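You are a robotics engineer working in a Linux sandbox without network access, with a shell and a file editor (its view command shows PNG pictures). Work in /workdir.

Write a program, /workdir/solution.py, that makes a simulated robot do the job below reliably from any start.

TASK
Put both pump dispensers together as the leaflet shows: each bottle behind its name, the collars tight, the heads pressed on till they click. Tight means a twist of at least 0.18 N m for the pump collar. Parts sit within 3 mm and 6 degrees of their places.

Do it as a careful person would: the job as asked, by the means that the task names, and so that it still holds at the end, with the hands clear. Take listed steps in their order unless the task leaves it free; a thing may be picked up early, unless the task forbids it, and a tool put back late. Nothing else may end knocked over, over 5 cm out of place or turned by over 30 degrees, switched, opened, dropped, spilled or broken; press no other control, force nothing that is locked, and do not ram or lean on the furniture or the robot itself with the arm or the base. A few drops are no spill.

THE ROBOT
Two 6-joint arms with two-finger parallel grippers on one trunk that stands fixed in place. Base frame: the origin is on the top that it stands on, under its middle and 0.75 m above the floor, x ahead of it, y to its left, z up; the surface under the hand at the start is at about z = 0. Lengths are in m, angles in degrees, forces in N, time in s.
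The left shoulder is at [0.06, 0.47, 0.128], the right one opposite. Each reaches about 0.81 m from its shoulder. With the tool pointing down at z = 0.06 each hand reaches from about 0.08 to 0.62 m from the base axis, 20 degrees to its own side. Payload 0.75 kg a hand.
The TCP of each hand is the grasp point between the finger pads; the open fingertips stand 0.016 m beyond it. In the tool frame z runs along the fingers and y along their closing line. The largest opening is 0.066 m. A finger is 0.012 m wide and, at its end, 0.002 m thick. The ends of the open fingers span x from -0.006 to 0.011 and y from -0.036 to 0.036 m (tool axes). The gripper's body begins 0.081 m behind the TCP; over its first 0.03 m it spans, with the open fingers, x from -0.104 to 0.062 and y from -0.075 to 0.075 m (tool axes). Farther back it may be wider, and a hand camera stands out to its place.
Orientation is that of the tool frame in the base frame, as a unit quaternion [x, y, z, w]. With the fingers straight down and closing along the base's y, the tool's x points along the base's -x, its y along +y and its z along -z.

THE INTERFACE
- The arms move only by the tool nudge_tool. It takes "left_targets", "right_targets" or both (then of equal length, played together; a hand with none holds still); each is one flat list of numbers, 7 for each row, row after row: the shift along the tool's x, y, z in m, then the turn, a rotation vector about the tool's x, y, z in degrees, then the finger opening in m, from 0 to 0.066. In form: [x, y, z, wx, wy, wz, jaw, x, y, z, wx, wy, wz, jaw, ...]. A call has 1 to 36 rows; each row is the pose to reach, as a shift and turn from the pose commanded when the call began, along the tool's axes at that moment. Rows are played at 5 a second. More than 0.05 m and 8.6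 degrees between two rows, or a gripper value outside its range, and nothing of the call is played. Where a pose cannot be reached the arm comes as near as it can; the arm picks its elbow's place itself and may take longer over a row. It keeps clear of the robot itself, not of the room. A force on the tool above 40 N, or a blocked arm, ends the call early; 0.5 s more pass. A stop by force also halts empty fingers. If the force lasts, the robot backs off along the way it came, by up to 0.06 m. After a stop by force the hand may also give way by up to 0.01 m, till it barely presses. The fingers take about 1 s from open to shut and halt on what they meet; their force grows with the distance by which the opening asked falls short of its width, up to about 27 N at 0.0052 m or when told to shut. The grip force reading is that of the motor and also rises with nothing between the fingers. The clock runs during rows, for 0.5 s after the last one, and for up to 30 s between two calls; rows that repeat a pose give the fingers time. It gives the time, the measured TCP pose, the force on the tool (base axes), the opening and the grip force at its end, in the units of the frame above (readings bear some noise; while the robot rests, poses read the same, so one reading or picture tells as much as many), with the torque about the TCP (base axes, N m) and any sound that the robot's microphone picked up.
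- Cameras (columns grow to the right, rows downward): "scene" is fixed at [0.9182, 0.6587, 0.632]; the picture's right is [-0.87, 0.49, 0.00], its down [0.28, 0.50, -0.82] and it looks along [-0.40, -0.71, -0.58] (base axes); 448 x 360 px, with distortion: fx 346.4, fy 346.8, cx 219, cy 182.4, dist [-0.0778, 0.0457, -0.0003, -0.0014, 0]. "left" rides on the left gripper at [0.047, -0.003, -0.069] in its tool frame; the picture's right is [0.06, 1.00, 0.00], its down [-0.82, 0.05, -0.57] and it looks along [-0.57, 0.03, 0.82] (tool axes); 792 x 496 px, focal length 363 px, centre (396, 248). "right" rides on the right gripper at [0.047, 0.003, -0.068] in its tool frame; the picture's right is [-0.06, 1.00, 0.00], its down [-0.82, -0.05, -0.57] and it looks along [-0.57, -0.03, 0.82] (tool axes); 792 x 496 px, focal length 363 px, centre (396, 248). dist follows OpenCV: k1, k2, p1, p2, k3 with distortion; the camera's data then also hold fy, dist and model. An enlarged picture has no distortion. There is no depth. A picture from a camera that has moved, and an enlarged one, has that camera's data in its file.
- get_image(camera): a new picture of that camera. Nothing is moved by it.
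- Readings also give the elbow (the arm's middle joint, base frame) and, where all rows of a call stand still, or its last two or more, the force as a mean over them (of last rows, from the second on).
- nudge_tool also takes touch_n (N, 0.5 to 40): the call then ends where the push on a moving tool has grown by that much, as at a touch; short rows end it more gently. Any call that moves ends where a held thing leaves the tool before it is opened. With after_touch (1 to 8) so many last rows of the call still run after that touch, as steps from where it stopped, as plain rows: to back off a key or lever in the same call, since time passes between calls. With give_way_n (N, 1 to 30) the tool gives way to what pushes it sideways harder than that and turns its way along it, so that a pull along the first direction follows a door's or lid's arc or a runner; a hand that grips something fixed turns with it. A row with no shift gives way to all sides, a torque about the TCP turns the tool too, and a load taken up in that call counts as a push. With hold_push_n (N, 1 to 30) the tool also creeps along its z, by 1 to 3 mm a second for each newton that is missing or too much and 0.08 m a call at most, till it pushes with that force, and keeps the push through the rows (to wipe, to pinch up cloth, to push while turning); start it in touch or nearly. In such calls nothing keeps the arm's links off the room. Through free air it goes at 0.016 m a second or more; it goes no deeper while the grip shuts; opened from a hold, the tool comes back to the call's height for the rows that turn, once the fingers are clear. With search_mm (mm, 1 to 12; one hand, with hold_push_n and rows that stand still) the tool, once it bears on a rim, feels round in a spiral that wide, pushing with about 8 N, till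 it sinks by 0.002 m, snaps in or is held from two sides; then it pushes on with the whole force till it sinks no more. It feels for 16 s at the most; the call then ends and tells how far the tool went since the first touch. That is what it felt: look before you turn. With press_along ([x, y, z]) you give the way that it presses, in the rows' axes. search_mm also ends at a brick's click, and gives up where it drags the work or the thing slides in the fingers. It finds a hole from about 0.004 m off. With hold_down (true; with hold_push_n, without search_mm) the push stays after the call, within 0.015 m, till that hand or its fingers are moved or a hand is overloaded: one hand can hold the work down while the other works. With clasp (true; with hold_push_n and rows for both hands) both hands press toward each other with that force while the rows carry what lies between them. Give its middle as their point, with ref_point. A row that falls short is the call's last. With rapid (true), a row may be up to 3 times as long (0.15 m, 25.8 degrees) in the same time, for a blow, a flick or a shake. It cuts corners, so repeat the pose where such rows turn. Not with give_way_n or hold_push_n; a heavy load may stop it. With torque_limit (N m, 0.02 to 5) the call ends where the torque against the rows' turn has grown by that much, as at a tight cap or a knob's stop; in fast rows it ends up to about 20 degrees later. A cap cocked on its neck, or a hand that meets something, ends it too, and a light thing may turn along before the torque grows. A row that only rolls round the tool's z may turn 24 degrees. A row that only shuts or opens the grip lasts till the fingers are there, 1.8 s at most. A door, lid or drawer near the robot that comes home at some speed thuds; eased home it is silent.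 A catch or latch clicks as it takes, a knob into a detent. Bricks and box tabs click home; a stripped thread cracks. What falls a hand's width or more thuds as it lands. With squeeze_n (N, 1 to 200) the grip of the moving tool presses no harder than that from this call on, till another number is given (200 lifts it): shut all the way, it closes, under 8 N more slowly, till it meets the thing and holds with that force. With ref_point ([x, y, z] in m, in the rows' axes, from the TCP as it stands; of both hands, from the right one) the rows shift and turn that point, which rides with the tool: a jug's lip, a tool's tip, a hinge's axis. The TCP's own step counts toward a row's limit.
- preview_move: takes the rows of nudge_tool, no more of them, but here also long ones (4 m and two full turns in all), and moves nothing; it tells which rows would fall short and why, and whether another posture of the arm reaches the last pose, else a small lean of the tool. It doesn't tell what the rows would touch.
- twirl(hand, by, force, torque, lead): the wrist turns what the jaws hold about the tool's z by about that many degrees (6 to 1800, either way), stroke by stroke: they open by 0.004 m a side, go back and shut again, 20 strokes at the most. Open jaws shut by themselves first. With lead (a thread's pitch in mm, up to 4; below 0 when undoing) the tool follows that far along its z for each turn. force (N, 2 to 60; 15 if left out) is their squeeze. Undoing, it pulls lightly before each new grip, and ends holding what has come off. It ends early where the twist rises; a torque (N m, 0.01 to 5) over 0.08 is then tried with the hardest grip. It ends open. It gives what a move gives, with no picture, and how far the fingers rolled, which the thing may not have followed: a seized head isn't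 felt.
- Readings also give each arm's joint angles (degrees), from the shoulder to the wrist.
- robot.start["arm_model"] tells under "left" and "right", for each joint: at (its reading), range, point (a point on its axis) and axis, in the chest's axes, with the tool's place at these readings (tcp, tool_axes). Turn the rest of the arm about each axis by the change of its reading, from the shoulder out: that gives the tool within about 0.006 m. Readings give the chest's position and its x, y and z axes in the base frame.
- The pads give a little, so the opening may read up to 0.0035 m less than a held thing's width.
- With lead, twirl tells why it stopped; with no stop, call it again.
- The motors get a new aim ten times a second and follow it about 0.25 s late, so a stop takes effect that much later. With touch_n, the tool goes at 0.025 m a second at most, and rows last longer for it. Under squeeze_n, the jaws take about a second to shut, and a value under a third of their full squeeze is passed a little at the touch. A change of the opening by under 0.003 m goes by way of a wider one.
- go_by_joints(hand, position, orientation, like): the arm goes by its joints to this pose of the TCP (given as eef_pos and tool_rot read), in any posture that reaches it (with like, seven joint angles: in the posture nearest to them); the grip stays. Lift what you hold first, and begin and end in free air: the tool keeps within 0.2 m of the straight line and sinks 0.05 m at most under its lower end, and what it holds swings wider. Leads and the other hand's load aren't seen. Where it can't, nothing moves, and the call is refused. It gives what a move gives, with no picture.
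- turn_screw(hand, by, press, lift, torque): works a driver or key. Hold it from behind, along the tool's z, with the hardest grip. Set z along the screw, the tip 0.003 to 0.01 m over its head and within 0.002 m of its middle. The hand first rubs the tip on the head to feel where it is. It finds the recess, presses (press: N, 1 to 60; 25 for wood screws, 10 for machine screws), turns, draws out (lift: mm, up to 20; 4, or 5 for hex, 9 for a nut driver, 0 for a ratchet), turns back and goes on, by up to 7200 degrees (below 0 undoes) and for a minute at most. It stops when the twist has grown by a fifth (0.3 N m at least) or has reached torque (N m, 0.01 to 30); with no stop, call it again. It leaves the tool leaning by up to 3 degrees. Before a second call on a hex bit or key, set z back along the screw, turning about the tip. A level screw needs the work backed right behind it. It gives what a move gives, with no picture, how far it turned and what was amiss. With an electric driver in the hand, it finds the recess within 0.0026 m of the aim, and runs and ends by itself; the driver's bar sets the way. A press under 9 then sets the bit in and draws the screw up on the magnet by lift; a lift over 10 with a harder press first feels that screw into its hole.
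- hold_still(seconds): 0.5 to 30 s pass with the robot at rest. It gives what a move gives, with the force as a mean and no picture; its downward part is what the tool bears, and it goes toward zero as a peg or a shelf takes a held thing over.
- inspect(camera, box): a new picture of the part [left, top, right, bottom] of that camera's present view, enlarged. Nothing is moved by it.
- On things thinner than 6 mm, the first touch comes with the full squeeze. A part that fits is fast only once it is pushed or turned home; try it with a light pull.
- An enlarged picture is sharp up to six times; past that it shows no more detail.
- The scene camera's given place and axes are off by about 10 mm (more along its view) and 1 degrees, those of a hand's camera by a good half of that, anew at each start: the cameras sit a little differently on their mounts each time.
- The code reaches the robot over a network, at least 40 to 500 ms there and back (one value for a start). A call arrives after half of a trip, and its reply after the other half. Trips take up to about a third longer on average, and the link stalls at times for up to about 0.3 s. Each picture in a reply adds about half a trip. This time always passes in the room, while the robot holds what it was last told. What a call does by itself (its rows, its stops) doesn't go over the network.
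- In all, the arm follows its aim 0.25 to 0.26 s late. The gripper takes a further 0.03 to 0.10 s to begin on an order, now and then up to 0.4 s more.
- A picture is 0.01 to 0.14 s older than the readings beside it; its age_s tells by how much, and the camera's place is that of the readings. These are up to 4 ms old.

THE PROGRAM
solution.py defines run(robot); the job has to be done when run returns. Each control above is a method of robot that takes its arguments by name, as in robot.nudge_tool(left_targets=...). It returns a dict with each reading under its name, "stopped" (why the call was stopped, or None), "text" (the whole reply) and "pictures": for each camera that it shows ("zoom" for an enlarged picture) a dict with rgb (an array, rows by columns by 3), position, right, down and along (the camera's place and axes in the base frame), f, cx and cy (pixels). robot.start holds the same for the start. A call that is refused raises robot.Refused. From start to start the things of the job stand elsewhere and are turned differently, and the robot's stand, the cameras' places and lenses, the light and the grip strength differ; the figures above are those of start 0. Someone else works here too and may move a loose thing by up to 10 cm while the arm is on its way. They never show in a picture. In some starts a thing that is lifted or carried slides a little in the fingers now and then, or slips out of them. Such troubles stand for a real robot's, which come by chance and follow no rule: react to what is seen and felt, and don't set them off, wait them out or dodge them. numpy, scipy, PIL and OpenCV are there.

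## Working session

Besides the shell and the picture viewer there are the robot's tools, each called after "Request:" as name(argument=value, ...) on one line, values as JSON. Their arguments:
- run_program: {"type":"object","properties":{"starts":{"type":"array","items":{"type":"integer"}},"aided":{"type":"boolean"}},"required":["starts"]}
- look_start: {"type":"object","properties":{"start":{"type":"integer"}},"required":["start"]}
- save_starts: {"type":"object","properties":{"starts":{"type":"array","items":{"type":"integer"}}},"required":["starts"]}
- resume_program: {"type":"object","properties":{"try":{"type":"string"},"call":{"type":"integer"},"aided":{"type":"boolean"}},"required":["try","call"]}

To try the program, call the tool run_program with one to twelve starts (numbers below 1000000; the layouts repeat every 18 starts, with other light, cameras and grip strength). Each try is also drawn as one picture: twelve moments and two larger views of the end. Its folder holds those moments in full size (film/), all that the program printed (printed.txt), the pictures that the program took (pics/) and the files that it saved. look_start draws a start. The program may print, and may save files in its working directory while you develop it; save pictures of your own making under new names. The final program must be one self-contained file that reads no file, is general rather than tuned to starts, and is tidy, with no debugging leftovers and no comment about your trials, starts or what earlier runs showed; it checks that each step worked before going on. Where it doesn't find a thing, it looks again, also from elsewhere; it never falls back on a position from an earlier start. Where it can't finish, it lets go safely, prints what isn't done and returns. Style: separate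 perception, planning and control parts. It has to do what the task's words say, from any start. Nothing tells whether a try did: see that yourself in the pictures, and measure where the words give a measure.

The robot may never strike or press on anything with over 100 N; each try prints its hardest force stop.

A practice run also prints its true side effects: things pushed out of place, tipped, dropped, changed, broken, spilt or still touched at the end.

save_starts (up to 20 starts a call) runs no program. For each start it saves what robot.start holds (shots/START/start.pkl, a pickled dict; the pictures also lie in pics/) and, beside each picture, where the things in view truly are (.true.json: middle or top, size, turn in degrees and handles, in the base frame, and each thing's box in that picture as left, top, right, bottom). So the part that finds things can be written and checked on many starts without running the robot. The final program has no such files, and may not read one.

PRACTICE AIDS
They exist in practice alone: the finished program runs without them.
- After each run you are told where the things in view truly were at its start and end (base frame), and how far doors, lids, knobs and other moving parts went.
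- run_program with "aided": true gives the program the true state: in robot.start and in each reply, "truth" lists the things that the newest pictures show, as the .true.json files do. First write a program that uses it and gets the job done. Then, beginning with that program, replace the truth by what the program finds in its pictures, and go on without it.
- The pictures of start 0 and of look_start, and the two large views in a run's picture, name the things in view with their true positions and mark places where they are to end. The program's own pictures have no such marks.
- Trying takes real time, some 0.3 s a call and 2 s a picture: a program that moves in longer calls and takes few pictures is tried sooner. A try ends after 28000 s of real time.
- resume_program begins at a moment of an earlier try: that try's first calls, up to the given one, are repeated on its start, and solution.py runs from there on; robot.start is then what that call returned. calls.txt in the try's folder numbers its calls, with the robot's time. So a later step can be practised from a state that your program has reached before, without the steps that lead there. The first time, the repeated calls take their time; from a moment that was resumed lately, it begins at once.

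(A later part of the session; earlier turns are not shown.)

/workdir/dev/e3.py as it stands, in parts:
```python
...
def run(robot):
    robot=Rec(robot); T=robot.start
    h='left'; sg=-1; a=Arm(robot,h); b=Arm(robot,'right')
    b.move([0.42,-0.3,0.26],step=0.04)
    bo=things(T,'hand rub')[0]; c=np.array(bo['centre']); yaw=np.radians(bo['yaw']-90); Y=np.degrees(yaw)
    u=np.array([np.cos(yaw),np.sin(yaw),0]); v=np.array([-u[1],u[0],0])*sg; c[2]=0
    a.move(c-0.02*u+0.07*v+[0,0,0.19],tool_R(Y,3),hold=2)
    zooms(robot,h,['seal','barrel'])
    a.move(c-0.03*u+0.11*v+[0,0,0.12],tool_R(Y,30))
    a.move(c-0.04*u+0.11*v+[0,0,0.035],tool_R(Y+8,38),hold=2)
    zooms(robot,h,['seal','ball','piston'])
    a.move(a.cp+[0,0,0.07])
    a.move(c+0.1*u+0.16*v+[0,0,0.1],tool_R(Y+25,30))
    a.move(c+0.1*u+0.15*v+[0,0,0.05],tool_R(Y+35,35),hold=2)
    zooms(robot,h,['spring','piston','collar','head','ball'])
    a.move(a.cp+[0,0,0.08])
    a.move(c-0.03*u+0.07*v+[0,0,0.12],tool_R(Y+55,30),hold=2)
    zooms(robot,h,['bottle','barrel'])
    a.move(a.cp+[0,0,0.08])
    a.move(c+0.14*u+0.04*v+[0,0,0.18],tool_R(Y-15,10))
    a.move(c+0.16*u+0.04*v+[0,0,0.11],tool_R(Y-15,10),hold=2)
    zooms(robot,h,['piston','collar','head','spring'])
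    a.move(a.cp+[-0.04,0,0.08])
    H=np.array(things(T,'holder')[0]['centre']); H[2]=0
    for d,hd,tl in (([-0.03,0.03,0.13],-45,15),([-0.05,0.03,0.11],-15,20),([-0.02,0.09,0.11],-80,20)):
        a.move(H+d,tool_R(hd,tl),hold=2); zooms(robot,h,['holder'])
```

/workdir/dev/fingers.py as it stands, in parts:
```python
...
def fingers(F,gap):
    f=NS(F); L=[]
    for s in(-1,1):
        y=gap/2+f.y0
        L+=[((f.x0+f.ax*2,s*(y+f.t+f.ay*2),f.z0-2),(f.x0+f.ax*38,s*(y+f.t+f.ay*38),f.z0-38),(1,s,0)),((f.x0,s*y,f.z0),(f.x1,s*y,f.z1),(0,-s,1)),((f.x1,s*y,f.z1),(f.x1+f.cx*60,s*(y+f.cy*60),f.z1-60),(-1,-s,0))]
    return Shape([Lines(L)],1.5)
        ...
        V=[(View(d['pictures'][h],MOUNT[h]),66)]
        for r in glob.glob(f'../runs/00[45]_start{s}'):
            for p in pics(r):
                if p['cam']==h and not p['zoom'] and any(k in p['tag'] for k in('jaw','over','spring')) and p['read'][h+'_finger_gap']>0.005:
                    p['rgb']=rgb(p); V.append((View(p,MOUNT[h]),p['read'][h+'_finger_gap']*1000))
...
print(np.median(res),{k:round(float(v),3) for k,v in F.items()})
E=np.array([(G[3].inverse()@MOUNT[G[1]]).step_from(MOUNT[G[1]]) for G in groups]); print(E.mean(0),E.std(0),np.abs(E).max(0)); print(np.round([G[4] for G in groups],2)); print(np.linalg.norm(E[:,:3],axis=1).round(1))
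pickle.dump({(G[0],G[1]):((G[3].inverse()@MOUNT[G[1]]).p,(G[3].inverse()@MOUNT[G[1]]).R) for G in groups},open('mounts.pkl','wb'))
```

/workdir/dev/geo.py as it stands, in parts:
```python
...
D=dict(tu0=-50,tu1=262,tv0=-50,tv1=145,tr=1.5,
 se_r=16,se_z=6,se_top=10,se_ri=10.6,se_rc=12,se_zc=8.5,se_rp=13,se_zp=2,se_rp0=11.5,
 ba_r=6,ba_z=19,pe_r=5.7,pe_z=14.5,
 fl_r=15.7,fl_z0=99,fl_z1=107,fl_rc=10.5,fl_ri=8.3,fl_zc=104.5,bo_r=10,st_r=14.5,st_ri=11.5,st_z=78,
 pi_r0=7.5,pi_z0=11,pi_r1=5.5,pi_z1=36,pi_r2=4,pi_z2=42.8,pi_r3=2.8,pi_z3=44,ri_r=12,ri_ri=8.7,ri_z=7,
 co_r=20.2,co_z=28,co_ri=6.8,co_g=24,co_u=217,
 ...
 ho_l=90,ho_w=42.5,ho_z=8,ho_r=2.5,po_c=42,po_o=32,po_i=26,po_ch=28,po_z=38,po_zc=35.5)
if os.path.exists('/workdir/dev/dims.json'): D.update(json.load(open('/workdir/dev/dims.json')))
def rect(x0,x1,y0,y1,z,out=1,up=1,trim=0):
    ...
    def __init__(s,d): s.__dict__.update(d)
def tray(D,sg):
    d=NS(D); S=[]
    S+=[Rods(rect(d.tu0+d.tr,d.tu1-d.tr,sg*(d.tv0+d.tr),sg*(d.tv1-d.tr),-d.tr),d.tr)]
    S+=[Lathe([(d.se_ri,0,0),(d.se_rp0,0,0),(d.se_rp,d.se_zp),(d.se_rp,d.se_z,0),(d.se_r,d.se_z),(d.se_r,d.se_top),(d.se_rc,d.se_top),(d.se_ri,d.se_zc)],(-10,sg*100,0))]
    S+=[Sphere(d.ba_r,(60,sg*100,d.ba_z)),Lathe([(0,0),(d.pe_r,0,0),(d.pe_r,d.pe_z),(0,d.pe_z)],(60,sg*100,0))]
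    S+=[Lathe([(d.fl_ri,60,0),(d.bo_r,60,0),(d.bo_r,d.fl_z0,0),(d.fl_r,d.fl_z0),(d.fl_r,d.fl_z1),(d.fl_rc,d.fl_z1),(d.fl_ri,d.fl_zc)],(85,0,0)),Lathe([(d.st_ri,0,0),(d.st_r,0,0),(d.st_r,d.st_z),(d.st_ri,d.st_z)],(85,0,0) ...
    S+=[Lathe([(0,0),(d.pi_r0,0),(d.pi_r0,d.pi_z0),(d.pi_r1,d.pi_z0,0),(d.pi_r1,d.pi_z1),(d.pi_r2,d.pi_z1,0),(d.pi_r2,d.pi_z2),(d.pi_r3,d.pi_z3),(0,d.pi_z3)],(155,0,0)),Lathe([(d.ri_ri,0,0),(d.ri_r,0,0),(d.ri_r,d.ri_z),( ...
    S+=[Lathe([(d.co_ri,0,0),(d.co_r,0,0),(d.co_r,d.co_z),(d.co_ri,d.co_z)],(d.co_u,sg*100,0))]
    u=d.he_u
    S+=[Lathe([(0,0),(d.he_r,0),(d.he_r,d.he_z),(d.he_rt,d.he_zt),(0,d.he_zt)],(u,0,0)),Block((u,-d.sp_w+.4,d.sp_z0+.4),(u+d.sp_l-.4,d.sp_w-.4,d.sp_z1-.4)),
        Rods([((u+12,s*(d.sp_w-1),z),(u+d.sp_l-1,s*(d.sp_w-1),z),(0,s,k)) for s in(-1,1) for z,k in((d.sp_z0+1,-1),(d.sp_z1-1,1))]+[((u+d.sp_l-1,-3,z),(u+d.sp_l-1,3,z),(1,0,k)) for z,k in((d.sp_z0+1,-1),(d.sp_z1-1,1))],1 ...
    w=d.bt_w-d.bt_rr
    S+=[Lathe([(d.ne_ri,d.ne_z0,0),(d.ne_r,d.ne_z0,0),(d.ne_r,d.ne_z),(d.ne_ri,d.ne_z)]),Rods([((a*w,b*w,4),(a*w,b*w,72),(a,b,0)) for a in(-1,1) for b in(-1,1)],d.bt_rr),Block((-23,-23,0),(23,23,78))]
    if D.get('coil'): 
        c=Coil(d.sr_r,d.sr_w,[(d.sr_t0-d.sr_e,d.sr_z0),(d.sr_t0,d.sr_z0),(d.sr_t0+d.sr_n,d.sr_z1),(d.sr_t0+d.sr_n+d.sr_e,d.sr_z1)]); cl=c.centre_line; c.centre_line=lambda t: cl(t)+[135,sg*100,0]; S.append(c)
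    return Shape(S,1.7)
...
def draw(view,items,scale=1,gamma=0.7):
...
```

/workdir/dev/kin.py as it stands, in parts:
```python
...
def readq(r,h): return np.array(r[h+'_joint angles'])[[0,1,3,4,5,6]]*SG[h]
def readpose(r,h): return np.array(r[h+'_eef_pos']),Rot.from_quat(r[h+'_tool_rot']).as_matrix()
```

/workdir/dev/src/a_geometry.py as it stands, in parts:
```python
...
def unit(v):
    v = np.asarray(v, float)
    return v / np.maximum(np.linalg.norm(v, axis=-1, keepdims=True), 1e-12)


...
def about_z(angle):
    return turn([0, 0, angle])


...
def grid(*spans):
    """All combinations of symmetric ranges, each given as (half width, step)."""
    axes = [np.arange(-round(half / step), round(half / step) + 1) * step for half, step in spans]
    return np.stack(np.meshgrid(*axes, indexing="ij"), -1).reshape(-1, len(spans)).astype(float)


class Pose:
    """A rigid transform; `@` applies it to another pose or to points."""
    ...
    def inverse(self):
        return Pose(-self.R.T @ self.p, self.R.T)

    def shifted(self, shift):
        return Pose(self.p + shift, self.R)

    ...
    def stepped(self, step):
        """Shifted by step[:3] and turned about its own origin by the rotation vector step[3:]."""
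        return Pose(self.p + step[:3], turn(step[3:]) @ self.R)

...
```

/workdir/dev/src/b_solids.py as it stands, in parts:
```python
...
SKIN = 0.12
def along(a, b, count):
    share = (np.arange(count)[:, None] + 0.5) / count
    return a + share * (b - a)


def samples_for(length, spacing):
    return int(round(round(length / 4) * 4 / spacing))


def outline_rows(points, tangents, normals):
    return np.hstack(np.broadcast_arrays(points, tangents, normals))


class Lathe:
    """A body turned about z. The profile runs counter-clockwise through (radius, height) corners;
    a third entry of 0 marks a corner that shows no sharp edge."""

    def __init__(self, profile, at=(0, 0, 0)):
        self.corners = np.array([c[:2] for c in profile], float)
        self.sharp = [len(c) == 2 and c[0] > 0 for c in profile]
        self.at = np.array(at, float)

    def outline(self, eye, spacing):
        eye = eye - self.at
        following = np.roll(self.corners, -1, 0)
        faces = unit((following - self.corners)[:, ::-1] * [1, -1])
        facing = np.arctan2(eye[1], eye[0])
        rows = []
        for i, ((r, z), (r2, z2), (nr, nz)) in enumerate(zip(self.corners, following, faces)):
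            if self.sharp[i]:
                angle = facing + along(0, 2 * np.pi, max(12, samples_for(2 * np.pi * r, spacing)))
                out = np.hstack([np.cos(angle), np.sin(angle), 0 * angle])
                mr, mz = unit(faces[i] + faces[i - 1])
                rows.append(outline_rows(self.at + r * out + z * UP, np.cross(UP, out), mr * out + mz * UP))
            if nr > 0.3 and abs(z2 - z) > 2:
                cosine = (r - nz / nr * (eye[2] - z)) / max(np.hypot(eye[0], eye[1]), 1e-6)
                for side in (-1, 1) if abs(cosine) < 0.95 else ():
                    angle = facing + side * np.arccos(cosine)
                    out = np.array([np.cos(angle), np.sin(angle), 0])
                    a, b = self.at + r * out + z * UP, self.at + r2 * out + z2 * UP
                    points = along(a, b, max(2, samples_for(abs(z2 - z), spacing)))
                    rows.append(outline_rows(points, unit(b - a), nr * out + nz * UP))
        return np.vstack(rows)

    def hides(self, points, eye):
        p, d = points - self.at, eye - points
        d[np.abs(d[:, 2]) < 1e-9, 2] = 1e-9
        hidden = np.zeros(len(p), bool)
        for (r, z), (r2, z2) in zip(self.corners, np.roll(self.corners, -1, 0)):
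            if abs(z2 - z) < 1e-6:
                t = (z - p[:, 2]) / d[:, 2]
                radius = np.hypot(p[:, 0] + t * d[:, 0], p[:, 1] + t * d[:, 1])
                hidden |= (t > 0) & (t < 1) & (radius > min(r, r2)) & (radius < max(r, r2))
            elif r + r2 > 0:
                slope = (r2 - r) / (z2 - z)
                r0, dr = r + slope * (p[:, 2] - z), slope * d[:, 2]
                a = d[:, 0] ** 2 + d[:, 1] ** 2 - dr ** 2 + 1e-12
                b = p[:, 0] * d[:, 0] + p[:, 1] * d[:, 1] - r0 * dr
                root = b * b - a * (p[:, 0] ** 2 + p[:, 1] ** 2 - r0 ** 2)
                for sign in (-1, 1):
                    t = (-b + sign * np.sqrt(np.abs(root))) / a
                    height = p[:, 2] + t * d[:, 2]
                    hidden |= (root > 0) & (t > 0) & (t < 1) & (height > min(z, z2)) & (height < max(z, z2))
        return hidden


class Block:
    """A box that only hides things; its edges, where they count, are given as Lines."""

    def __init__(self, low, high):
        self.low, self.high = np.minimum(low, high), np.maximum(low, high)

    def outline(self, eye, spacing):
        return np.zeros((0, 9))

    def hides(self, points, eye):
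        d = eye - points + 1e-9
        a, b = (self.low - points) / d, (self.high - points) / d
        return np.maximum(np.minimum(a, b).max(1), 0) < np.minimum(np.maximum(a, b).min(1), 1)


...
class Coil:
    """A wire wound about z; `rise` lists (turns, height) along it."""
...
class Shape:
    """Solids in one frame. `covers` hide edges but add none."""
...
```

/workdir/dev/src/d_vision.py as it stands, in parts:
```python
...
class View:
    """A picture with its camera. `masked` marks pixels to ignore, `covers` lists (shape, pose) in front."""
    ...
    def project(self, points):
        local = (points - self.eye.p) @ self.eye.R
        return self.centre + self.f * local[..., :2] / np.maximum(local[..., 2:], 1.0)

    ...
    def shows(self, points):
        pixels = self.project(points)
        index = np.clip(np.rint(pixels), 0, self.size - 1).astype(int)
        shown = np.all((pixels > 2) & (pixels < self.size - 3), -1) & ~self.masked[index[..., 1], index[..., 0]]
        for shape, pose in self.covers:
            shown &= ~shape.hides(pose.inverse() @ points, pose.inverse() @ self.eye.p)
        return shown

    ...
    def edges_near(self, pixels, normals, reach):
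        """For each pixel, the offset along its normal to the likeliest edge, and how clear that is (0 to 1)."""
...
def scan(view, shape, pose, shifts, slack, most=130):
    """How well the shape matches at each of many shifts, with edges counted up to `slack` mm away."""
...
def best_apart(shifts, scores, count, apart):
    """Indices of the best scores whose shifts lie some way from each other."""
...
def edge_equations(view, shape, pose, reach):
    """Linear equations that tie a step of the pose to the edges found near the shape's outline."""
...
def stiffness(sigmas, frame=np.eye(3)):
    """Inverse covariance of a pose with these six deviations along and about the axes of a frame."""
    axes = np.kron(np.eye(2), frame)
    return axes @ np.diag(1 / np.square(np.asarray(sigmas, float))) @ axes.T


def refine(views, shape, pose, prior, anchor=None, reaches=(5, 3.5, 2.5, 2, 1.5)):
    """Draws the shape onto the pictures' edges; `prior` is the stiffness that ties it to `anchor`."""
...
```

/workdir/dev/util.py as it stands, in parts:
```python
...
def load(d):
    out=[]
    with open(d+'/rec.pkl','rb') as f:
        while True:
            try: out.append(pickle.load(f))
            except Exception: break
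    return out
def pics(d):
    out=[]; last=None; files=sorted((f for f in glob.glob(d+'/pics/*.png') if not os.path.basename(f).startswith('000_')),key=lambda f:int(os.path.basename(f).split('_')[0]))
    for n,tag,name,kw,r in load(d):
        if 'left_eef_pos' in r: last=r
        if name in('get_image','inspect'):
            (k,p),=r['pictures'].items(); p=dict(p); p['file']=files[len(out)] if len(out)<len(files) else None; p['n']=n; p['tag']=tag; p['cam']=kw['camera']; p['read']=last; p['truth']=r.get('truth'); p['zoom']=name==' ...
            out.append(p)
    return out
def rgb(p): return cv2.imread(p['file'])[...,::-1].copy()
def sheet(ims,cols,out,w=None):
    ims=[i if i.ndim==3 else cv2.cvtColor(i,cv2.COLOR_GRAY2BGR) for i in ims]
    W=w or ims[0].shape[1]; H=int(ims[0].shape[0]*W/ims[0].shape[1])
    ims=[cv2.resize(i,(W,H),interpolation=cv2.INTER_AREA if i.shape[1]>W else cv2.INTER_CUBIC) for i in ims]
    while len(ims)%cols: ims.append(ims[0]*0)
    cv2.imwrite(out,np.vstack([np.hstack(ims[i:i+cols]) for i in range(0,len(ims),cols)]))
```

```bash
cd /workdir/dev; sed -i 's/^F=dict.*/F=dict(x0=8.2,x1=-1.7,z0=16.,z1=16.,y0=0.,t=2.0,ax=0.2,ay=0.44,cx=-0.366,cy=0.103)/; s/print(np.linalg.norm(E\[:,:3\],axis=1).round(1))/print(E[:,:3].T.round(1),np.median(E,0))/' fingers.py; python3 fingers.py | tail -9
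cat > ba.py <<'E'
from geo import *
import sys
mounts=pickle.load(open('mounts.pkl','rb'))
which=sys.argv[1]; build={'tray':tray,'holder':holder}[which]
cache=f'ba_{which}.pkl'; poses=pickle.load(open(cache,'rb')) if os.path.exists(cache) else {}
groups=[]
for r,s in (('006_start11',11),('005_start10',10),('004_start10',10),('004_start1',1),('004_start14',14)):
    T=json.load(open(f'../shots/{s}/pics/000_scene.true.json'))['things']
    for i,p in enumerate(pics('../runs/'+r)):
        h=p['cam']
        if h=='scene' or p['read'][h+'_finger_gap']<0.06: continue
        tp,tR=kin.readpose(p['read'],h)
        if (abs(tp[1])<0.11)!=(which=='holder'): continue
        tool=Pose(tp*1000,tR); eye=tool@Pose(*mounts[s,h])
        if not p['zoom']:
            b=[t for t in T if ('holder' if which=='holder' else 'soap' if h=='right' else 'hand rub') in t['name']][0]
            true=Pose([b['centre'][0]*1000,b['centre'][1]*1000,0 if which=='holder' else 8],about_z(b['yaw']-90))
            groups.append(dict(key=(r,i),s=s,h=h,sg=1 if h=='right' else -1,P=[],true=true,tool=tool,eye=eye,q=kin.readq(p['read'],h)))
        groups[-1]['P'].append(p)
def views(G):
    for p in G['P']:
        v=View({**p,'rgb':rgb(p)},G['eye']); m=np.zeros(v.masked.shape,np.uint8)
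        for s in(-1,1):
            pts=np.array([(8.2,35,16),(8.2,33,16),(-1.7,33,16),(-1.7-.366*85,33+8.8,-69),(10,80,-60),(8.2+.2*55,35+.44*55,-39)])*[1,s,1]
            cv2.fillConvexPoly(m,cv2.convexHull(np.int32(v.project(G['tool']@pts))),1)
        v.masked=cv2.dilate(m,np.ones((9,9)))>0
        yield v
for G in groups:
    if G['key'] in poses and 'reinit' not in sys.argv: G['pose']=Pose(*poses[G['key']][:2]); continue
    v=next(views(G)); sh=build(D,G['sg']); c=[]; S=grid((24,2),(24,2),(8,8))@v.eye.R.T
    sh2=Shape(sh.solids,4); e=sh2.edges
    def edges(eye,e=e):
        P,T=e(eye); k=v.shows(G['true']@P); return P[k],T[k]
    sh2.edges=edges
    for w in ([0,0,0],[3,0,0],[-3,0,0],[0,3,0],[0,-3,0],[0,0,3],[0,0,-3]):
        p0=G['tool'].stepped(np.array([0,0,0]+w))@G['tool'].inverse()@G['true']
        try: sc=scan(v,sh2,p0,S,2.5,200)
        except Exception: continue
        c+=[(sc[i],p0.shifted(S[i])) for i in best_apart(S,sc,2,8)]
    c.sort(key=lambda a:-a[0])
    G['pose']=max((refine([v],sh,p,stiffness([15,15,15,4,4,4]),reaches=(12,9,7,5,4,3,2)) for _,p in c[:5]),key=lambda m:m.score).pose if c else G['true']
keys=[k for k in D if k!='coil' and (k[:2] in('ho','po'))==(which=='holder')]
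fixed=dict(se_top=10,fl_z1=107,pi_z3=44,co_z=28,he_zt=22,ne_z=104,ho_l=90,ho_w=42.5,po_z=38,ba_z=19)
for reach in [float(a) for a in sys.argv[2].split(',')]:
    n=len(keys); H=np.eye(n)/1.5**2; g=np.zeros(n); back=[]
    shp={sg:[build(D,sg)]+[build({**D,k:D[k]+1e-4},sg) for k in keys] for sg in(-1,1)}
    for G in groups:
        pose=G['pose']; sh=shp[G['sg']][0]; e=pose.inverse()@G['eye'].p
        rows=[np.vstack([so.outline(e,x.spacing) for so in x.solids]) for x in shp[G['sg']]]
        vis=~sh.hides(rows[0][:,:3]+SKIN*rows[0][:,6:],e)
        dP=np.array([(x[:,:3]-rows[0][:,:3])[vis]/1e-4 if x.shape==rows[0].shape else 0*rows[0][vis,:3] for x in rows[1:]])@pose.R.T
        HH=np.zeros((n+6,n+6)); gg=np.zeros(n+6); sc=[]
        for v in views(G):
            ok=v.shows(pose@rows[0][vis,:3]); z=v.f/363; rr=reach*z**0.7
            if ok.sum()==0: continue
            J,off,cl=edge_equations(v,sh,pose,rr); J=np.hstack([(dP[:,ok]*J[:,:3]).sum(2).T,J])
            w=cl/(1+(off/(0.4*rr))**2)**2/z; HH+=J.T@(J*w[:,None]); gg+=J.T@(w*off); sc.append(np.mean((cl>0.3)&(np.abs(off)<z**.7)))
        G['score']=sc[0] if sc else 0; G['info']=HH[n:,n:].copy()
        A=np.linalg.inv(HH[n:,n:]+stiffness([5,5,5,1,1,1])); B=HH[:n,n:]
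        if G['score']>0.3: H+=HH[:n,:n]-B@A@B.T; g+=gg[:n]-B@A@gg[n:]
        back.append((A,B,gg[n:]))
    for i,k in enumerate(keys):
        if k in fixed: H[i,i]+=400; g[i]-=400*(D[k]-fixed[k])
    x=np.linalg.solve(H,g)
    for i,k in enumerate(keys): D[k]=float(D[k]+x[i])
    for G,(A,B,gg) in zip(groups,back): G['pose']=G['pose'].stepped(A@(gg-B.T@x))
print({k:round(D[k],2) for k in keys}); print([round(float(G['score']),2) for G in groups])
json.dump(D,open('dims.json','w'))
pickle.dump({G['key']:(G['pose'].p,G['pose'].R,dict(s=G['s'],h=G['h'],q=G['q'],score=G['score'],info=G['info'],true=(G['true'].p,G['true'].R),tool=(G['tool'].p,G['tool'].R))) for G in groups},open(cache,'wb'))
ims=[]
for G in groups:
    for v in views(G): ims.append(draw(v,[(build(D,G['sg']),G['pose'])])[::-1,::-1])
pickle.dump(ims[:30],open('/tmp/ims.pkl','wb'))
E
time python3 ba.py tray 8,6,5,4,3,3; time python3 ba.py tray 5,4,3,2,2 reinit; python3 -c "
from util import *
I=pickle.load(open('/tmp/ims.pkl','rb')); sheet([I[i] for i in (0,2,4,6,13,14)],2,'/tmp/a.png')"
```

```text
0.08401684222294292 {'x0': 8.106, 'x1': -1.728, 'z0': 15.871, 'z1': 15.98, 'y0': -0.102, 't': 2.032, 'ax': 0.2, 'ay': 0.44, 'cx': -0.369, 'cy': 0.104}
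[ 0.3315 -0.1581  0.4229  0.0466  0.0008 -0.1227] [4.8463 3.1755 6.2015 0.3498 0.3046 0.4454] [11.3571  8.6287 16.6294  1.0735  0.69    1.1295]
[0.93 0.94 0.97 0.97 0.99 0.98 0.96 0.97 0.91 0.95 0.96 0.93 0.97 0.9  0.98 0.95 0.96 0.96 0.91 0.91 0.93 0.96 0.95 0.94 0.99 0.94 0.99 0.99 0.95 0.97 0.96 0.99 1.   0.96 0.98 0.96]
[[ -1.8   7.7   8.1   3.5   2.   -4.6  -1.7   7.3   6.2   0.7  -5.5   2.6  -0.2  -1.3  -3.9  -5.   -0.3   4.    0.9  -2.1  -6.2   4.8  -0.6   5.4  -2.2   7.5   3.6   6.3 -11.4   0.9   2.7   2.1
    0.5  -3.7 -10.8  -3.3]
 [ -1.6   0.1  -2.9  -3.8  -5.9  -0.8   0.2  -2.7   0.4   3.   -1.2  -3.9  -4.5   0.5   3.6   2.5  -7.7   2.9   3.5  -2.9  -0.3  -2.1   0.9   1.6   4.3  -2.6   5.   -0.5   0.5   0.1  -1.5   0.7
    0.4  -1.7   1.9   8.6]
 [ -2.9  -2.4   0.2  -2.1  -3.7  -4.5  -7.9  -8.3   1.1   6.7   9.8  -4.8  -4.6   2.8   2.    4.8   3.4  -9.3   6.6  -3.2   5.9  -3.3   1.2   0.6  -0.7  -7.7  -5.7  -2.7  14.6  -7.   -2.6   3.1
    8.8   5.8  16.6   4.7]] [ 0.627   0.1201 -0.2363  0.0295  0.0033 -0.103 ]
{'tu0': -50.0, 'tu1': 263.75, 'tv0': -53.31, 'tv1': 145.78, 'tr': 0.63, 'se_r': 15.85, 'se_z': 5.89, 'se_top': 10.01, 'se_ri': 10.88, 'se_rc': 11.77, 'se_zc': 8.9, 'se_rp': 12.77, 'se_zp': 0.52, 'se_rp0': 11.5, 'ba_r': 5.87, 'ba_z': 18.82, 'pe_r': 5.45, 'pe_z': 14.57, 'fl_r': 15.77, 'fl_z0': 98.21, 'fl_z1': 107.02, 'fl_rc': 9.87, 'fl_ri': 7.9, 'fl_zc': 104.99, 'bo_r': 10.48, 'st_r': 15.13, 'st_ri': 10.81, 'st_z': 75.93, 'pi_r0': 7.69, 'pi_z0': 10.22, 'pi_r1': 5.36, 'pi_z1': 35.61, 'pi_r2': 3.95, 'pi_z2': 42.44, 'pi_r3': 2.49, 'pi_z3': 43.94, 'ri_r': 12.31, 'ri_ri': 8.54, 'ri_z': 7.77, 'co_r': 20.06, 'co_z': 27.96, 'co_ri': 6.18, 'co_g': 24.0, 'co_u': 216.66, 'he_r': 12.1, 'he_z': 19.68, 'he_rt': 10.43, 'he_zt': 21.86, 'he_g': 8.0, 'he_u': 213.09, 'sp_w':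 4.13, 'sp_l': 43.56, 'sp_z0': 12.96, 'sp_z1': 18.95, 'ne_r': 16.24, 'ne_ri': 14.03, 'ne_z0': 88.0, 'ne_z': 103.94, 'bt_w': 24.86, 'bt_rr': 7.35, 'bt_z': 75.0, 'sr_r': 6.8, 'sr_w': 0.7, 'sr_t0': 0.0, 'sr_n': 5.0, 'sr_z0': 0.7, 'sr_z1': 24.3}
[0.62, 0.5, 0.75, 0.7, 0.7, 0.78, 0.62, 0.53, 0.67, 0.66, 0.73, 0.65, 0.65, 0.58, 0.53, 0.58, 0.5, 0.64, 0.71, 0.56, 0.51, 0.46, 0.55, 0.58, 0.46, 0.5, 0.8, 0.49, 0.52, 0.66, 0.66, 0.6, 0.35, 0.55, 0.6, 0.49, 0.68, 0.52, 0.45, 0.64, 0.61, 0.62, 0.51, 0.67, 0.75, 0.43, 0.63, 0.66, 0.71, 0.63, 0.55, 0.57, 0.58, 0.66, 0.73, 0.65, 0.63, 0.62, 0.56, 0.58, 0.46, 0.56, 0.76, 0.53, 0.58]
Still running in the background as job /tmp/bash_jobs.1000/245f30bb4169 (pid 1495).
real	4m46.255s
user	4m49.974s
sys	0m0.826s
```

View /tmp/a.png

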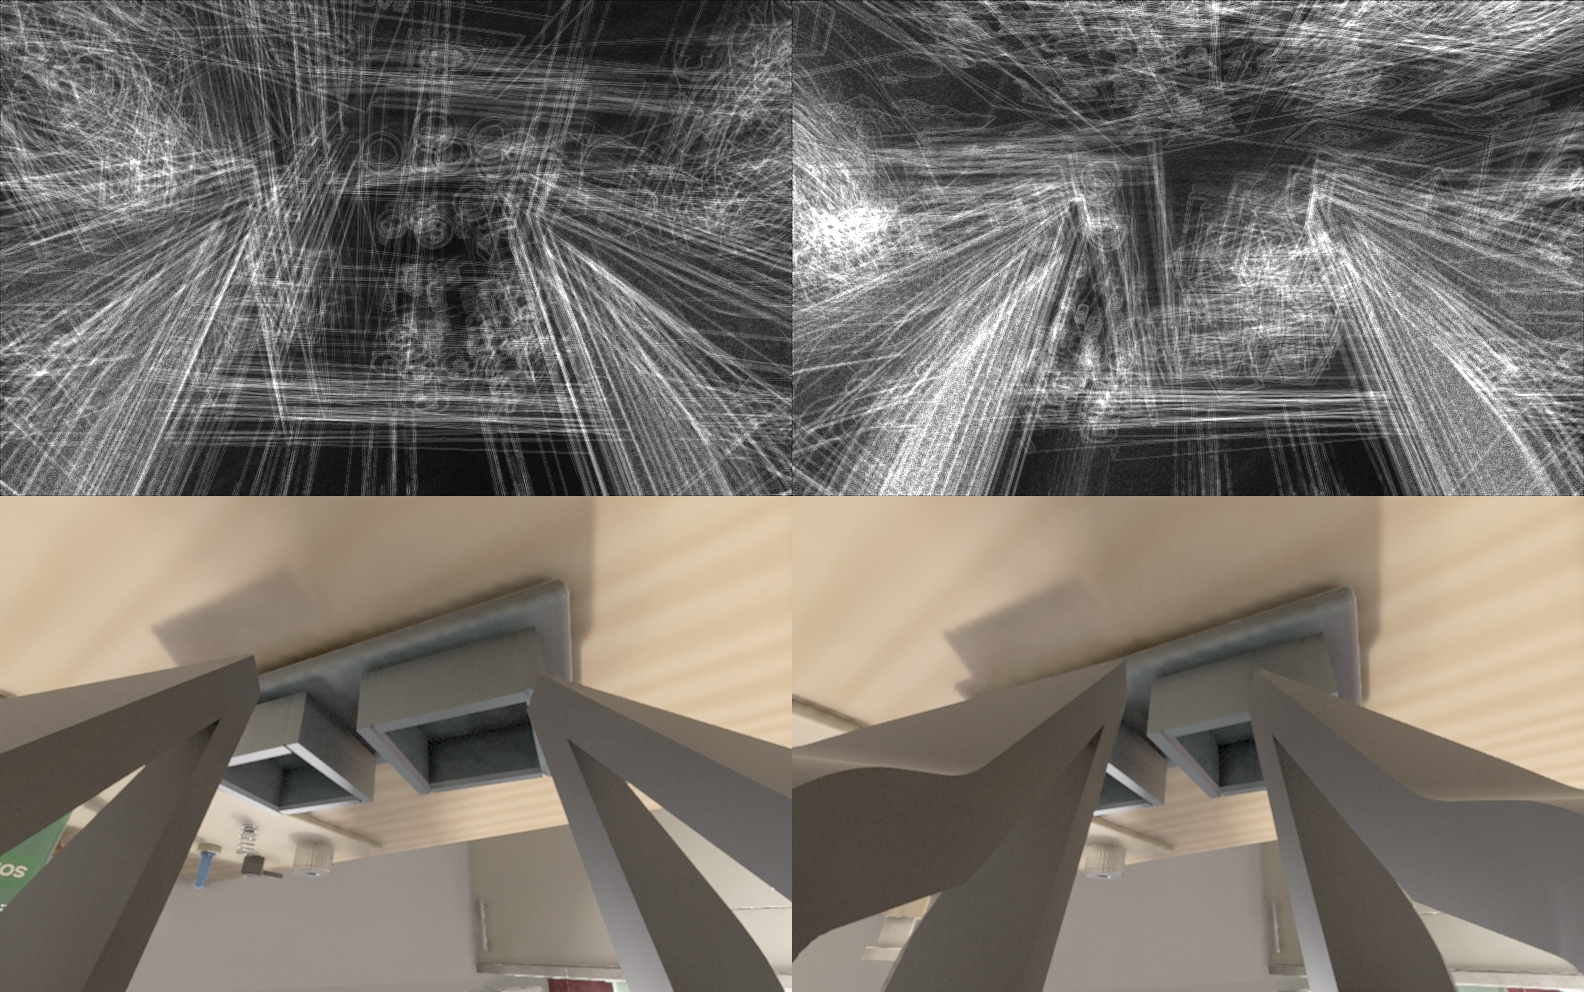

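```bash
cd /workdir
sleep 100; cat /tmp/bash_jobs.1000/245f30bb4169/stdout | tail -2; cat /tmp/bash_jobs.1000/245f30bb4169/rc
```

```text
{'tu0': -50.0, 'tu1': 265.52, 'tv0': -54.53, 'tv1': 148.87, 'tr': 3.05, 'se_r': 15.82, 'se_z': 5.86, 'se_top': 10.0, 'se_ri': 10.86, 'se_rc': 11.8, 'se_zc': 8.89, 'se_rp': 12.72, 'se_zp': 0.46, 'se_rp0': 11.5, 'ba_r': 5.88, 'ba_z': 18.88, 'pe_r': 5.46, 'pe_z': 14.57, 'fl_r': 15.77, 'fl_z0': 98.15, 'fl_z1': 106.98, 'fl_rc': 9.87, 'fl_ri': 7.91, 'fl_zc': 104.93, 'bo_r': 10.47, 'st_r': 15.17, 'st_ri': 10.74, 'st_z': 74.96, 'pi_r0': 7.67, 'pi_z0': 10.33, 'pi_r1': 5.34, 'pi_z1': 35.58, 'pi_r2': 3.95, 'pi_z2': 42.37, 'pi_r3': 2.5, 'pi_z3': 43.98, 'ri_r': 12.34, 'ri_ri': 8.5, 'ri_z': 7.84, 'co_r': 20.09, 'co_z': 28.01, 'co_ri': 6.15, 'co_g': 24.0, 'co_u': 216.63, 'he_r': 12.13, 'he_z': 19.68, 'he_rt': 10.43, 'he_zt': 21.88, 'he_g': 8.0, 'he_u': 213.2, 'sp_w': 4.21, 'sp_l': 43.78, 'sp_z0': 12.98, 'sp_z1': 18.86, 'ne_r': 16.22, 'ne_ri': 14.19, 'ne_z0': 88.0, 'ne_z': 103.95, 'bt_w': 24.7, 'bt_rr': 6.73, 'bt_z': 75.0, 'sr_r': 6.8, 'sr_w': 0.7, 'sr_t0': 0.0, 'sr_n': 5.0, 'sr_z0': 0.7, 'sr_z1': 24.3}
[0.64, 0.51, 0.78, 0.73, 0.7, 0.87, 0.62, 0.53, 0.67, 0.71, 0.73, 0.66, 0.65, 0.59, 0.54, 0.61, 0.57, 0.69, 0.72, 0.46, 0.58, 0.63, 0.58, 0.58, 0.55, 0.64, 0.79, 0.5, 0.58, 0.5, 0.69, 0.61, 0.43, 0.56, 0.63, 0.63, 0.79, 0.6, 0.54, 0.68, 0.64, 0.65, 0.56, 0.7, 0.75, 0.68, 0.63, 0.69, 0.72, 0.65, 0.56, 0.59, 0.6, 0.68, 0.79, 0.69, 0.67, 0.64, 0.61, 0.56, 0.54, 0.62, 0.84, 0.74, 0.7]
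0
```

View /tmp/a.png

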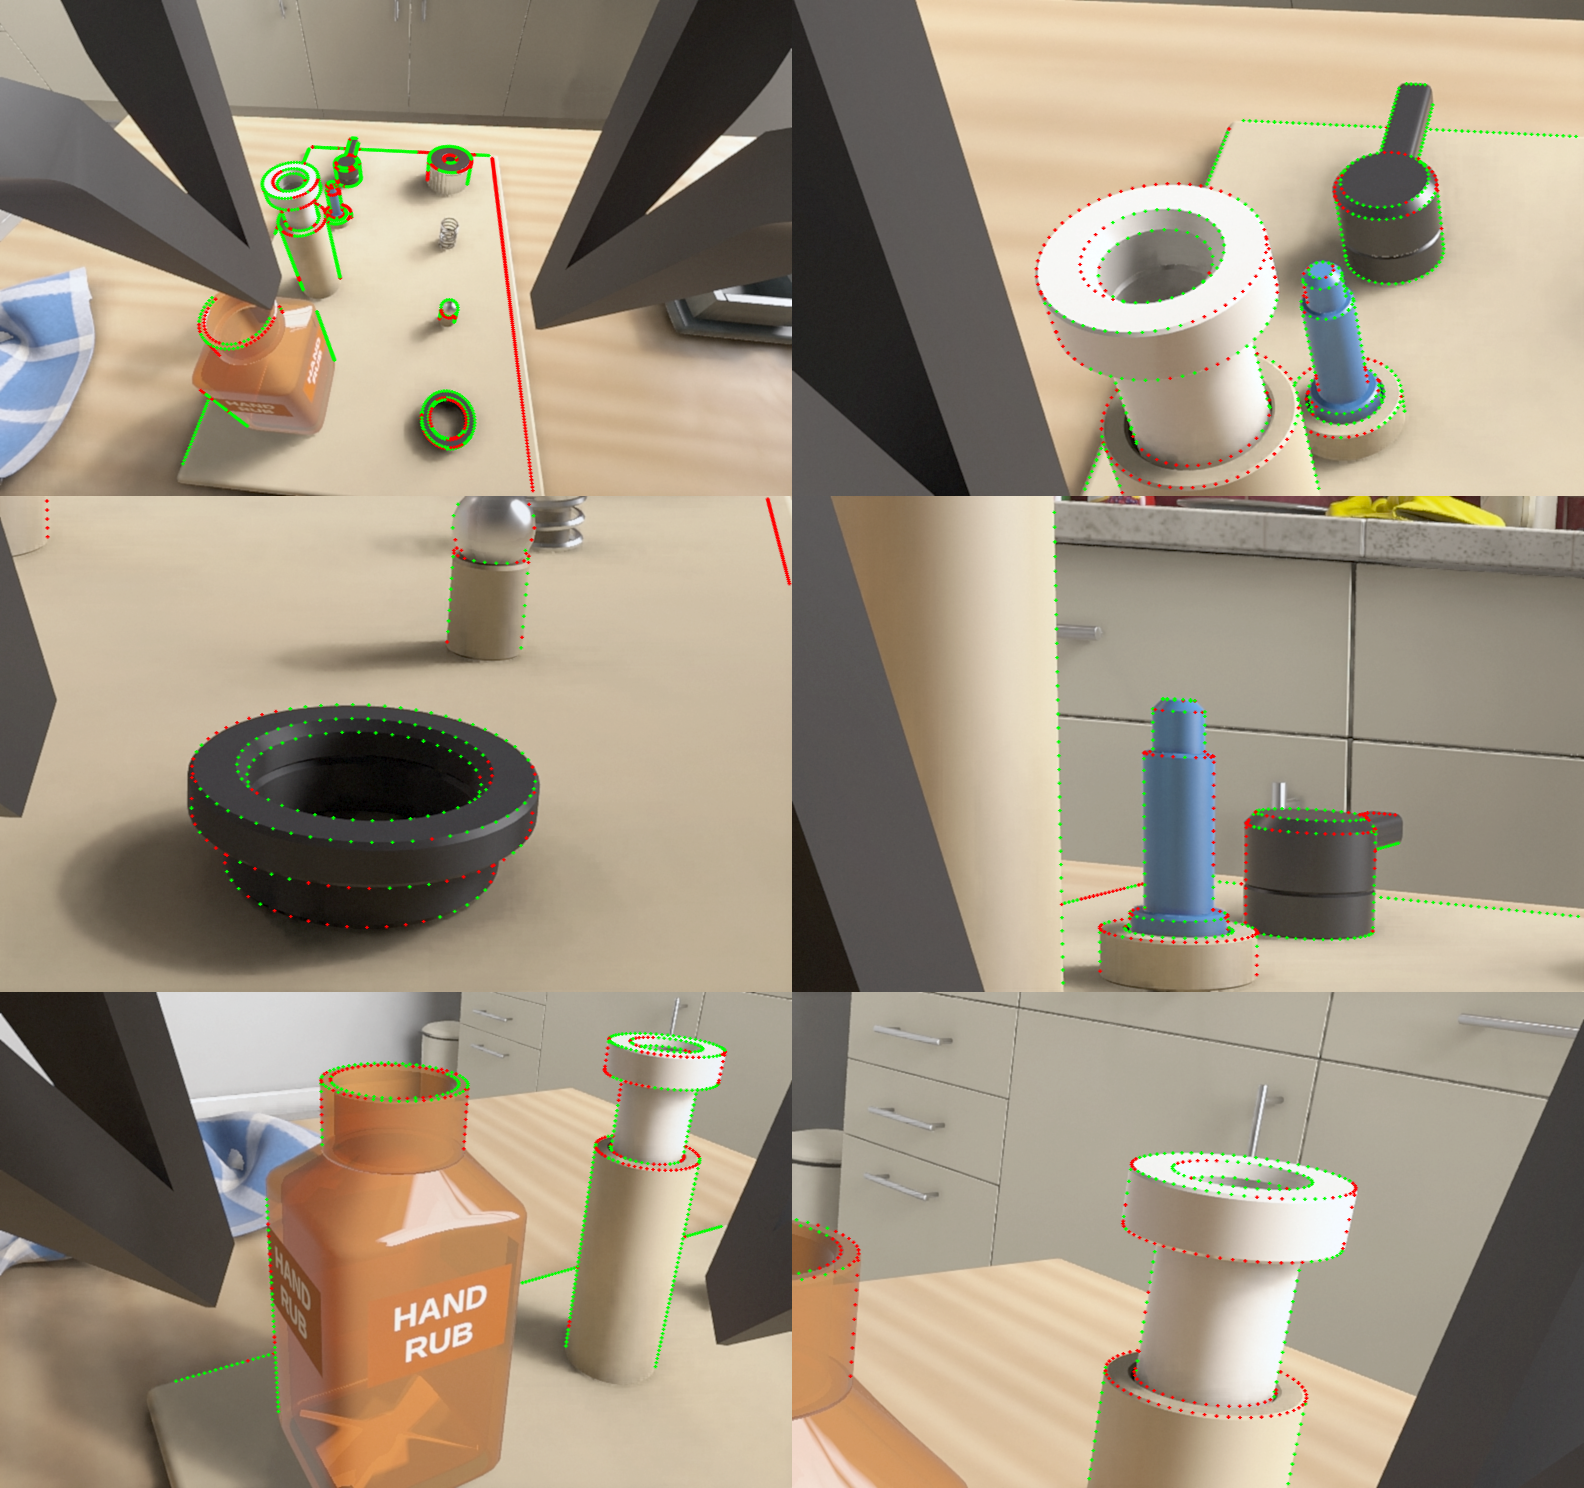

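```bash
cd /workdir/dev; python3 - <<'E'
s=open('src/b_solids.py').read()
a=s.index('class Lathe'); b=s.index('class Block')
s=s[:a]+'''class Lathe:
    """A body turned about z. The profile runs counter-clockwise through (radius, height) corners;
    those that show as an edge have their rounding as a third entry."""

    def __init__(self, profile, at=(0, 0, 0)):
        self.profile, self.at = profile, np.array(at, float)
        self.corners = np.array([c[:2] for c in profile], float)
        self.following = np.roll(self.corners, -1, 0)
        self.faces = unit((self.following - self.corners)[:, ::-1] * [1, -1])

    def ring(self, i, eye, spacing):
        r, z, rounding = self.profile[i]
        before, after = self.faces[i - 1], self.faces[i]
        angle = np.arctan2(eye[1], eye[0]) + along(0, 2 * np.pi, max(12, samples_for(2 * np.pi * r, spacing)))
        out = np.hstack([np.cos(angle), np.sin(angle), 0 * angle])
        sight = np.stack([out @ eye - r, np.full(len(out), eye[2] - z)], 1)
        middle, grazing = unit(before + after), unit(sight[:, ::-1] * [1, -1])
        against_background = (sight @ before) * (sight @ after) < 0
        normal = np.where(against_background[:, None], grazing * np.sign(grazing @ middle)[:, None], middle)
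        place = np.array([r, z]) + rounding * (normal - (before + after) / (1 + before @ after))
        return outline_rows(self.at + place[:, :1] * out + place[:, 1:] * UP, out[:, [1, 0, 2]] * [-1, 1, 0],
                            normal[:, :1] * out + normal[:, 1:] * UP)

    def flanks(self, i, eye, spacing):
        (r, z), (r2, z2), (nr, nz) = self.corners[i], self.following[i], self.faces[i]
        cosine = (r - nz / nr * (eye[2] - z)) / max(np.hypot(eye[0], eye[1]), 1e-6)
        for side in (-1, 1) if abs(cosine) < 0.95 else ():
            angle = np.arctan2(eye[1], eye[0]) + side * np.arccos(cosine)
            out = np.array([np.cos(angle), np.sin(angle), 0])
            a, b = self.at + r * out + z * UP, self.at + r2 * out + z2 * UP
            yield outline_rows(along(a, b, max(2, samples_for(z2 - z, spacing))), unit(b - a), nr * out + nz * UP)

    def outline(self, eye, spacing):
        rows = []
        for i, corner in enumerate(self.profile):
            if len(corner) == 3:
                rows.append(self.ring(i, eye - self.at, spacing))
            if self.faces[i, 0] > 0.3 and self.following[i, 1] - corner[1] > 2.5:
                rows.extend(self.flanks(i, eye - self.at, spacing))
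        return np.vstack(rows)

    def hides(self, points, eye):
        p, d = points - self.at, eye - points + 1e-9
        (r, z), (r2, z2) = self.corners.T, self.following.T
        pp, pd, dd = ((a[:, :2] * b[:, :2]).sum(1, keepdims=True) for a, b in ((p, p), (p, d), (d, d)))
        flat = np.abs(z2 - z) < 1e-6
        t = (z - p[:, 2:]) / d[:, 2:]
        square = pp + 2 * t * pd + t * t * dd
        hit = flat & (t > 0) & (t < 1) & ((square - r * r) * (square - r2 * r2) < 0)
        slope = (r2 - r) / np.where(flat, 1, z2 - z)
        r0, dr = r + slope * (p[:, 2:] - z), slope * d[:, 2:]
        a, b = dd - dr ** 2 + 1e-12, pd - r0 * dr
        root = b * b - a * (pp - r0 ** 2)
        for sign in (-1, 1):
            t = (-b + sign * np.sqrt(np.abs(root))) / a
            height = p[:, 2:] + t * d[:, 2:]
            hit |= (root > 0) & (t > 0) & (t < 1) & ((height - z) * (height - z2) < 0)
        return hit.any(1)


'''+s[b:]
s=s.replace('''    return np.hstack(np.broadcast_arrays(points, tangents, normals))''','''    rows = np.empty((len(points), 9))
    rows[:, :3], rows[:, 3:6], rows[:, 6:] = points, tangents, normals
    return rows''')
open('src/b_solids.py','w').write(s)
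g=open('geo.py').read()
g=g.replace("def tray(D,sg):","""_L=Lathe
def Lathe(prof,at=(0,0,0),b=0.4):
    out=[]; n=len(prof)
    for i,c in enumerate(prof):
        a=unit(np.subtract(c[:2],prof[i-1][:2])); e=unit(np.subtract(prof[(i+1)%n][:2],c[:2]))
        out.append(c[:2] if len(c)==3 or c[0]==0 else (*c,b if abs(a@e)<0.3 else 0))
    return _L(out,at)
def tray(D,sg):""")
g=g.replace("(-10,sg*100,0))]","(-10,sg*100,0),d.se_b)]").replace("(d.fl_ri,d.fl_zc)],(85,0,0))","(d.fl_ri,d.fl_zc)],(85,0,0),d.fl_b)").replace("(0,d.pi_z3)],(155,0,0))","(0,d.pi_z3)],(155,0,0),d.pi_b)").replace("(d.co_u,sg*100,0))","(d.co_u,sg*100,0),d.co_b)").replace("(d.ne_ri,d.ne_z)])","(d.ne_ri,d.ne_z)],b=d.ne_b)")
open('geo.py','w').write(g)
import json; D=json.load(open('dims.json')); D.update(tu0=-55,tu1=265,tv0=-55,tv1=155,tr=1.5,st_z=74,st_r=15.2,st_ri=11.5,se_b=.6,fl_b=.6,pi_b=.6,co_b=.6,ne_b=.6,se_r=16,fl_r=16,se_zp=1.2,se_rp=13); json.dump(D,open('dims.json','w'))
E
export OMP_NUM_THREADS=1 OPENBLAS_NUM_THREADS=1; time python3 ba.py tray 5,4,3,2,1.5,1.2; cat > coil.py <<'E'
from geo import *
B=pickle.load(open('ba_tray.pkl','rb')); mounts=pickle.load(open('mounts.pkl','rb'))
P=pics('../runs/006_start11'); V=[]
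for g,i in((3,5),(7,9),(15,16)):
    p,R,m=B['006_start11',g]; eye=(Pose(p,R)@Pose([135,-100,0])).inverse()@Pose(*m['tool'])@Pose(*mounts[11,'left'])
    V.append(View({**P[i],'rgb':rgb(P[i])},eye))
def mk(x): return Shape([Coil(x[0],x[1],[(x[2]-x[6],x[4]),(x[2],x[4]),(x[2]+x[3],x[5]),(x[2]+x[3]+x[6],x[5])])],1)
res=[]
for n in np.arange(3.5,6.3,0.1):
    for t0 in np.arange(0,1,0.05):
        sh=mk([6.7,0.7,t0,n,0.7,24.3,0.3]); sh.hides=lambda p,e:np.zeros(len(p),bool)
        res.append((sum(scan(v,sh,Pose(),np.zeros((1,3)),0.5,300)[0] for v in V),t0,n))
res.sort(reverse=True); print(np.array(res[:5]))
x=np.array([6.7,0.7,*res[0][1:],0.7,24.3,0.3,0,0])
for reach in(6,5,4,3,3,2,2):
    J=[];O=[];W=[]
    for v in V:
        f=lambda x:mk(x).solids[0].outline(v.eye.p,1)+[*x[7:],0,0,0,0,0,0,0]
        r=f(x); pose=Pose([*x[7:],0]); ok=~mk(x).hides(r[:,:3]-pose.p+SKIN*r[:,6:],v.eye.p)&v.shows(r[:,:3]); r=r[ok]; px=v.project(r[:,:3]); n=unit(v.project(r[:,:3]+.01*r[:,3:6])-px)[:,::-1]*[1,-1]
        o,c=v.edges_near(px,n,reach); O+=[o]; W+=[c/(1+(o/.4/reach)**2)**2]; J+=[np.array([((v.project(f(x+1e-4*e)[ok,:3])-px)*n).sum(1)/1e-4 for e in np.eye(9)]).T]
    J,O,W=map(np.concatenate,(J,O,W)); J[:,6]=0; x+=np.linalg.solve(J.T@(J*W[:,None])+np.eye(9)*10,J.T@(W*O))
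print(x,np.mean((W>.3)))
sheet([draw(v,[(mk(x),Pose([*x[7:],0]))])[::-1,::-1][150:,150:650] for v in V],3,'/tmp/a.png')
E
python3 coil.py
```

```text
{'tu0': -55.13, 'tu1': 265.26, 'tv0': -54.49, 'tv1': 154.9, 'tr': 2.84, 'se_r': 16.12, 'se_z': 5.64, 'se_top': 10.0, 'se_ri': 10.85, 'se_rc': 11.81, 'se_zc': 8.87, 'se_rp': 12.64, 'se_zp': 0.45, 'se_rp0': 11.5, 'ba_r': 5.89, 'ba_z': 18.91, 'pe_r': 5.54, 'pe_z': 13.92, 'fl_r': 16.09, 'fl_z0': 97.9, 'fl_z1': 107.05, 'fl_rc': 9.89, 'fl_ri': 7.93, 'fl_zc': 104.94, 'bo_r': 10.49, 'st_r': 15.21, 'st_ri': 11.04, 'st_z': 74.0, 'pi_r0': 7.66, 'pi_z0': 10.36, 'pi_r1': 5.35, 'pi_z1': 35.38, 'pi_r2': 3.93, 'pi_z2': 42.36, 'pi_r3': 2.5, 'pi_z3': 44.0, 'ri_r': 12.3, 'ri_ri': 8.56, 'ri_z': 8.24, 'co_r': 20.38, 'co_z': 28.01, 'co_ri': 5.47, 'co_g': 24.0, 'co_u': 216.76, 'he_r': 12.17, 'he_z': 19.82, 'he_rt': 10.42, 'he_zt': 21.97, 'he_g': 8.0, 'he_u': 213.01, 'sp_w': 4.23, 'sp_l': 43.9, 'sp_z0': 13.1, 'sp_z1': 18.94, 'ne_r': 16.51, 'ne_ri': 14.34, 'ne_z0': 88.0, 'ne_z': 104.0, 'bt_w': 24.72, 'bt_rr': 6.81, 'bt_z': 75.0, 'sr_r': 6.8, 'sr_w': 0.7, 'sr_t0': 0.0, 'sr_n': 5.0, 'sr_z0': 0.7, 'sr_z1': 24.3, 'se_b': 0.81, 'fl_b': 0.67, 'pi_b': -0.01, 'co_b': 0.63, 'ne_b': 0.72}
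[0.79, 0.68, 0.75, 0.81, 0.81, 0.08, 0.77, 0.74, 0.71, 0.77, 0.83, 0.76, 0.78, 0.76, 0.71, 0.85, 0.87, 0.9, 0.93, 0.44, 0.73, 0.75, 0.73, 0.7, 0.42, 0.84, 0.92, 0.8, 0.74, 0.55, 0.78, 0.76, 0.38, 0.62, 0.48, 0.89, 0.95, 0.71, 0.71, 0.77, 0.74, 0.77, 0.39, 0.84, 0.85, 0.85, 0.81, 0.8, 0.79, 0.81, 0.7, 0.82, 0.86, 0.82, 0.95, 0.86, 0.87, 0.79, 0.76, 0.71, 0.92, 0.87, 0.92, 0.83, 0.88]
[[2.2045 0.5    5.5   ]
 [2.1884 0.55   5.4   ]
 [2.1674 0.45   5.6   ]
 [2.147  0.6    5.3   ]
 [2.1458 0.5    5.4   ]]
[ 6.6209  0.7787  0.5474  5.4046  0.8198 24.2559  0.3    -0.0426  0.0994] 0.45161290322580644
real	3m26.615s
user	3m16.622s
sys	0m0.802s
```

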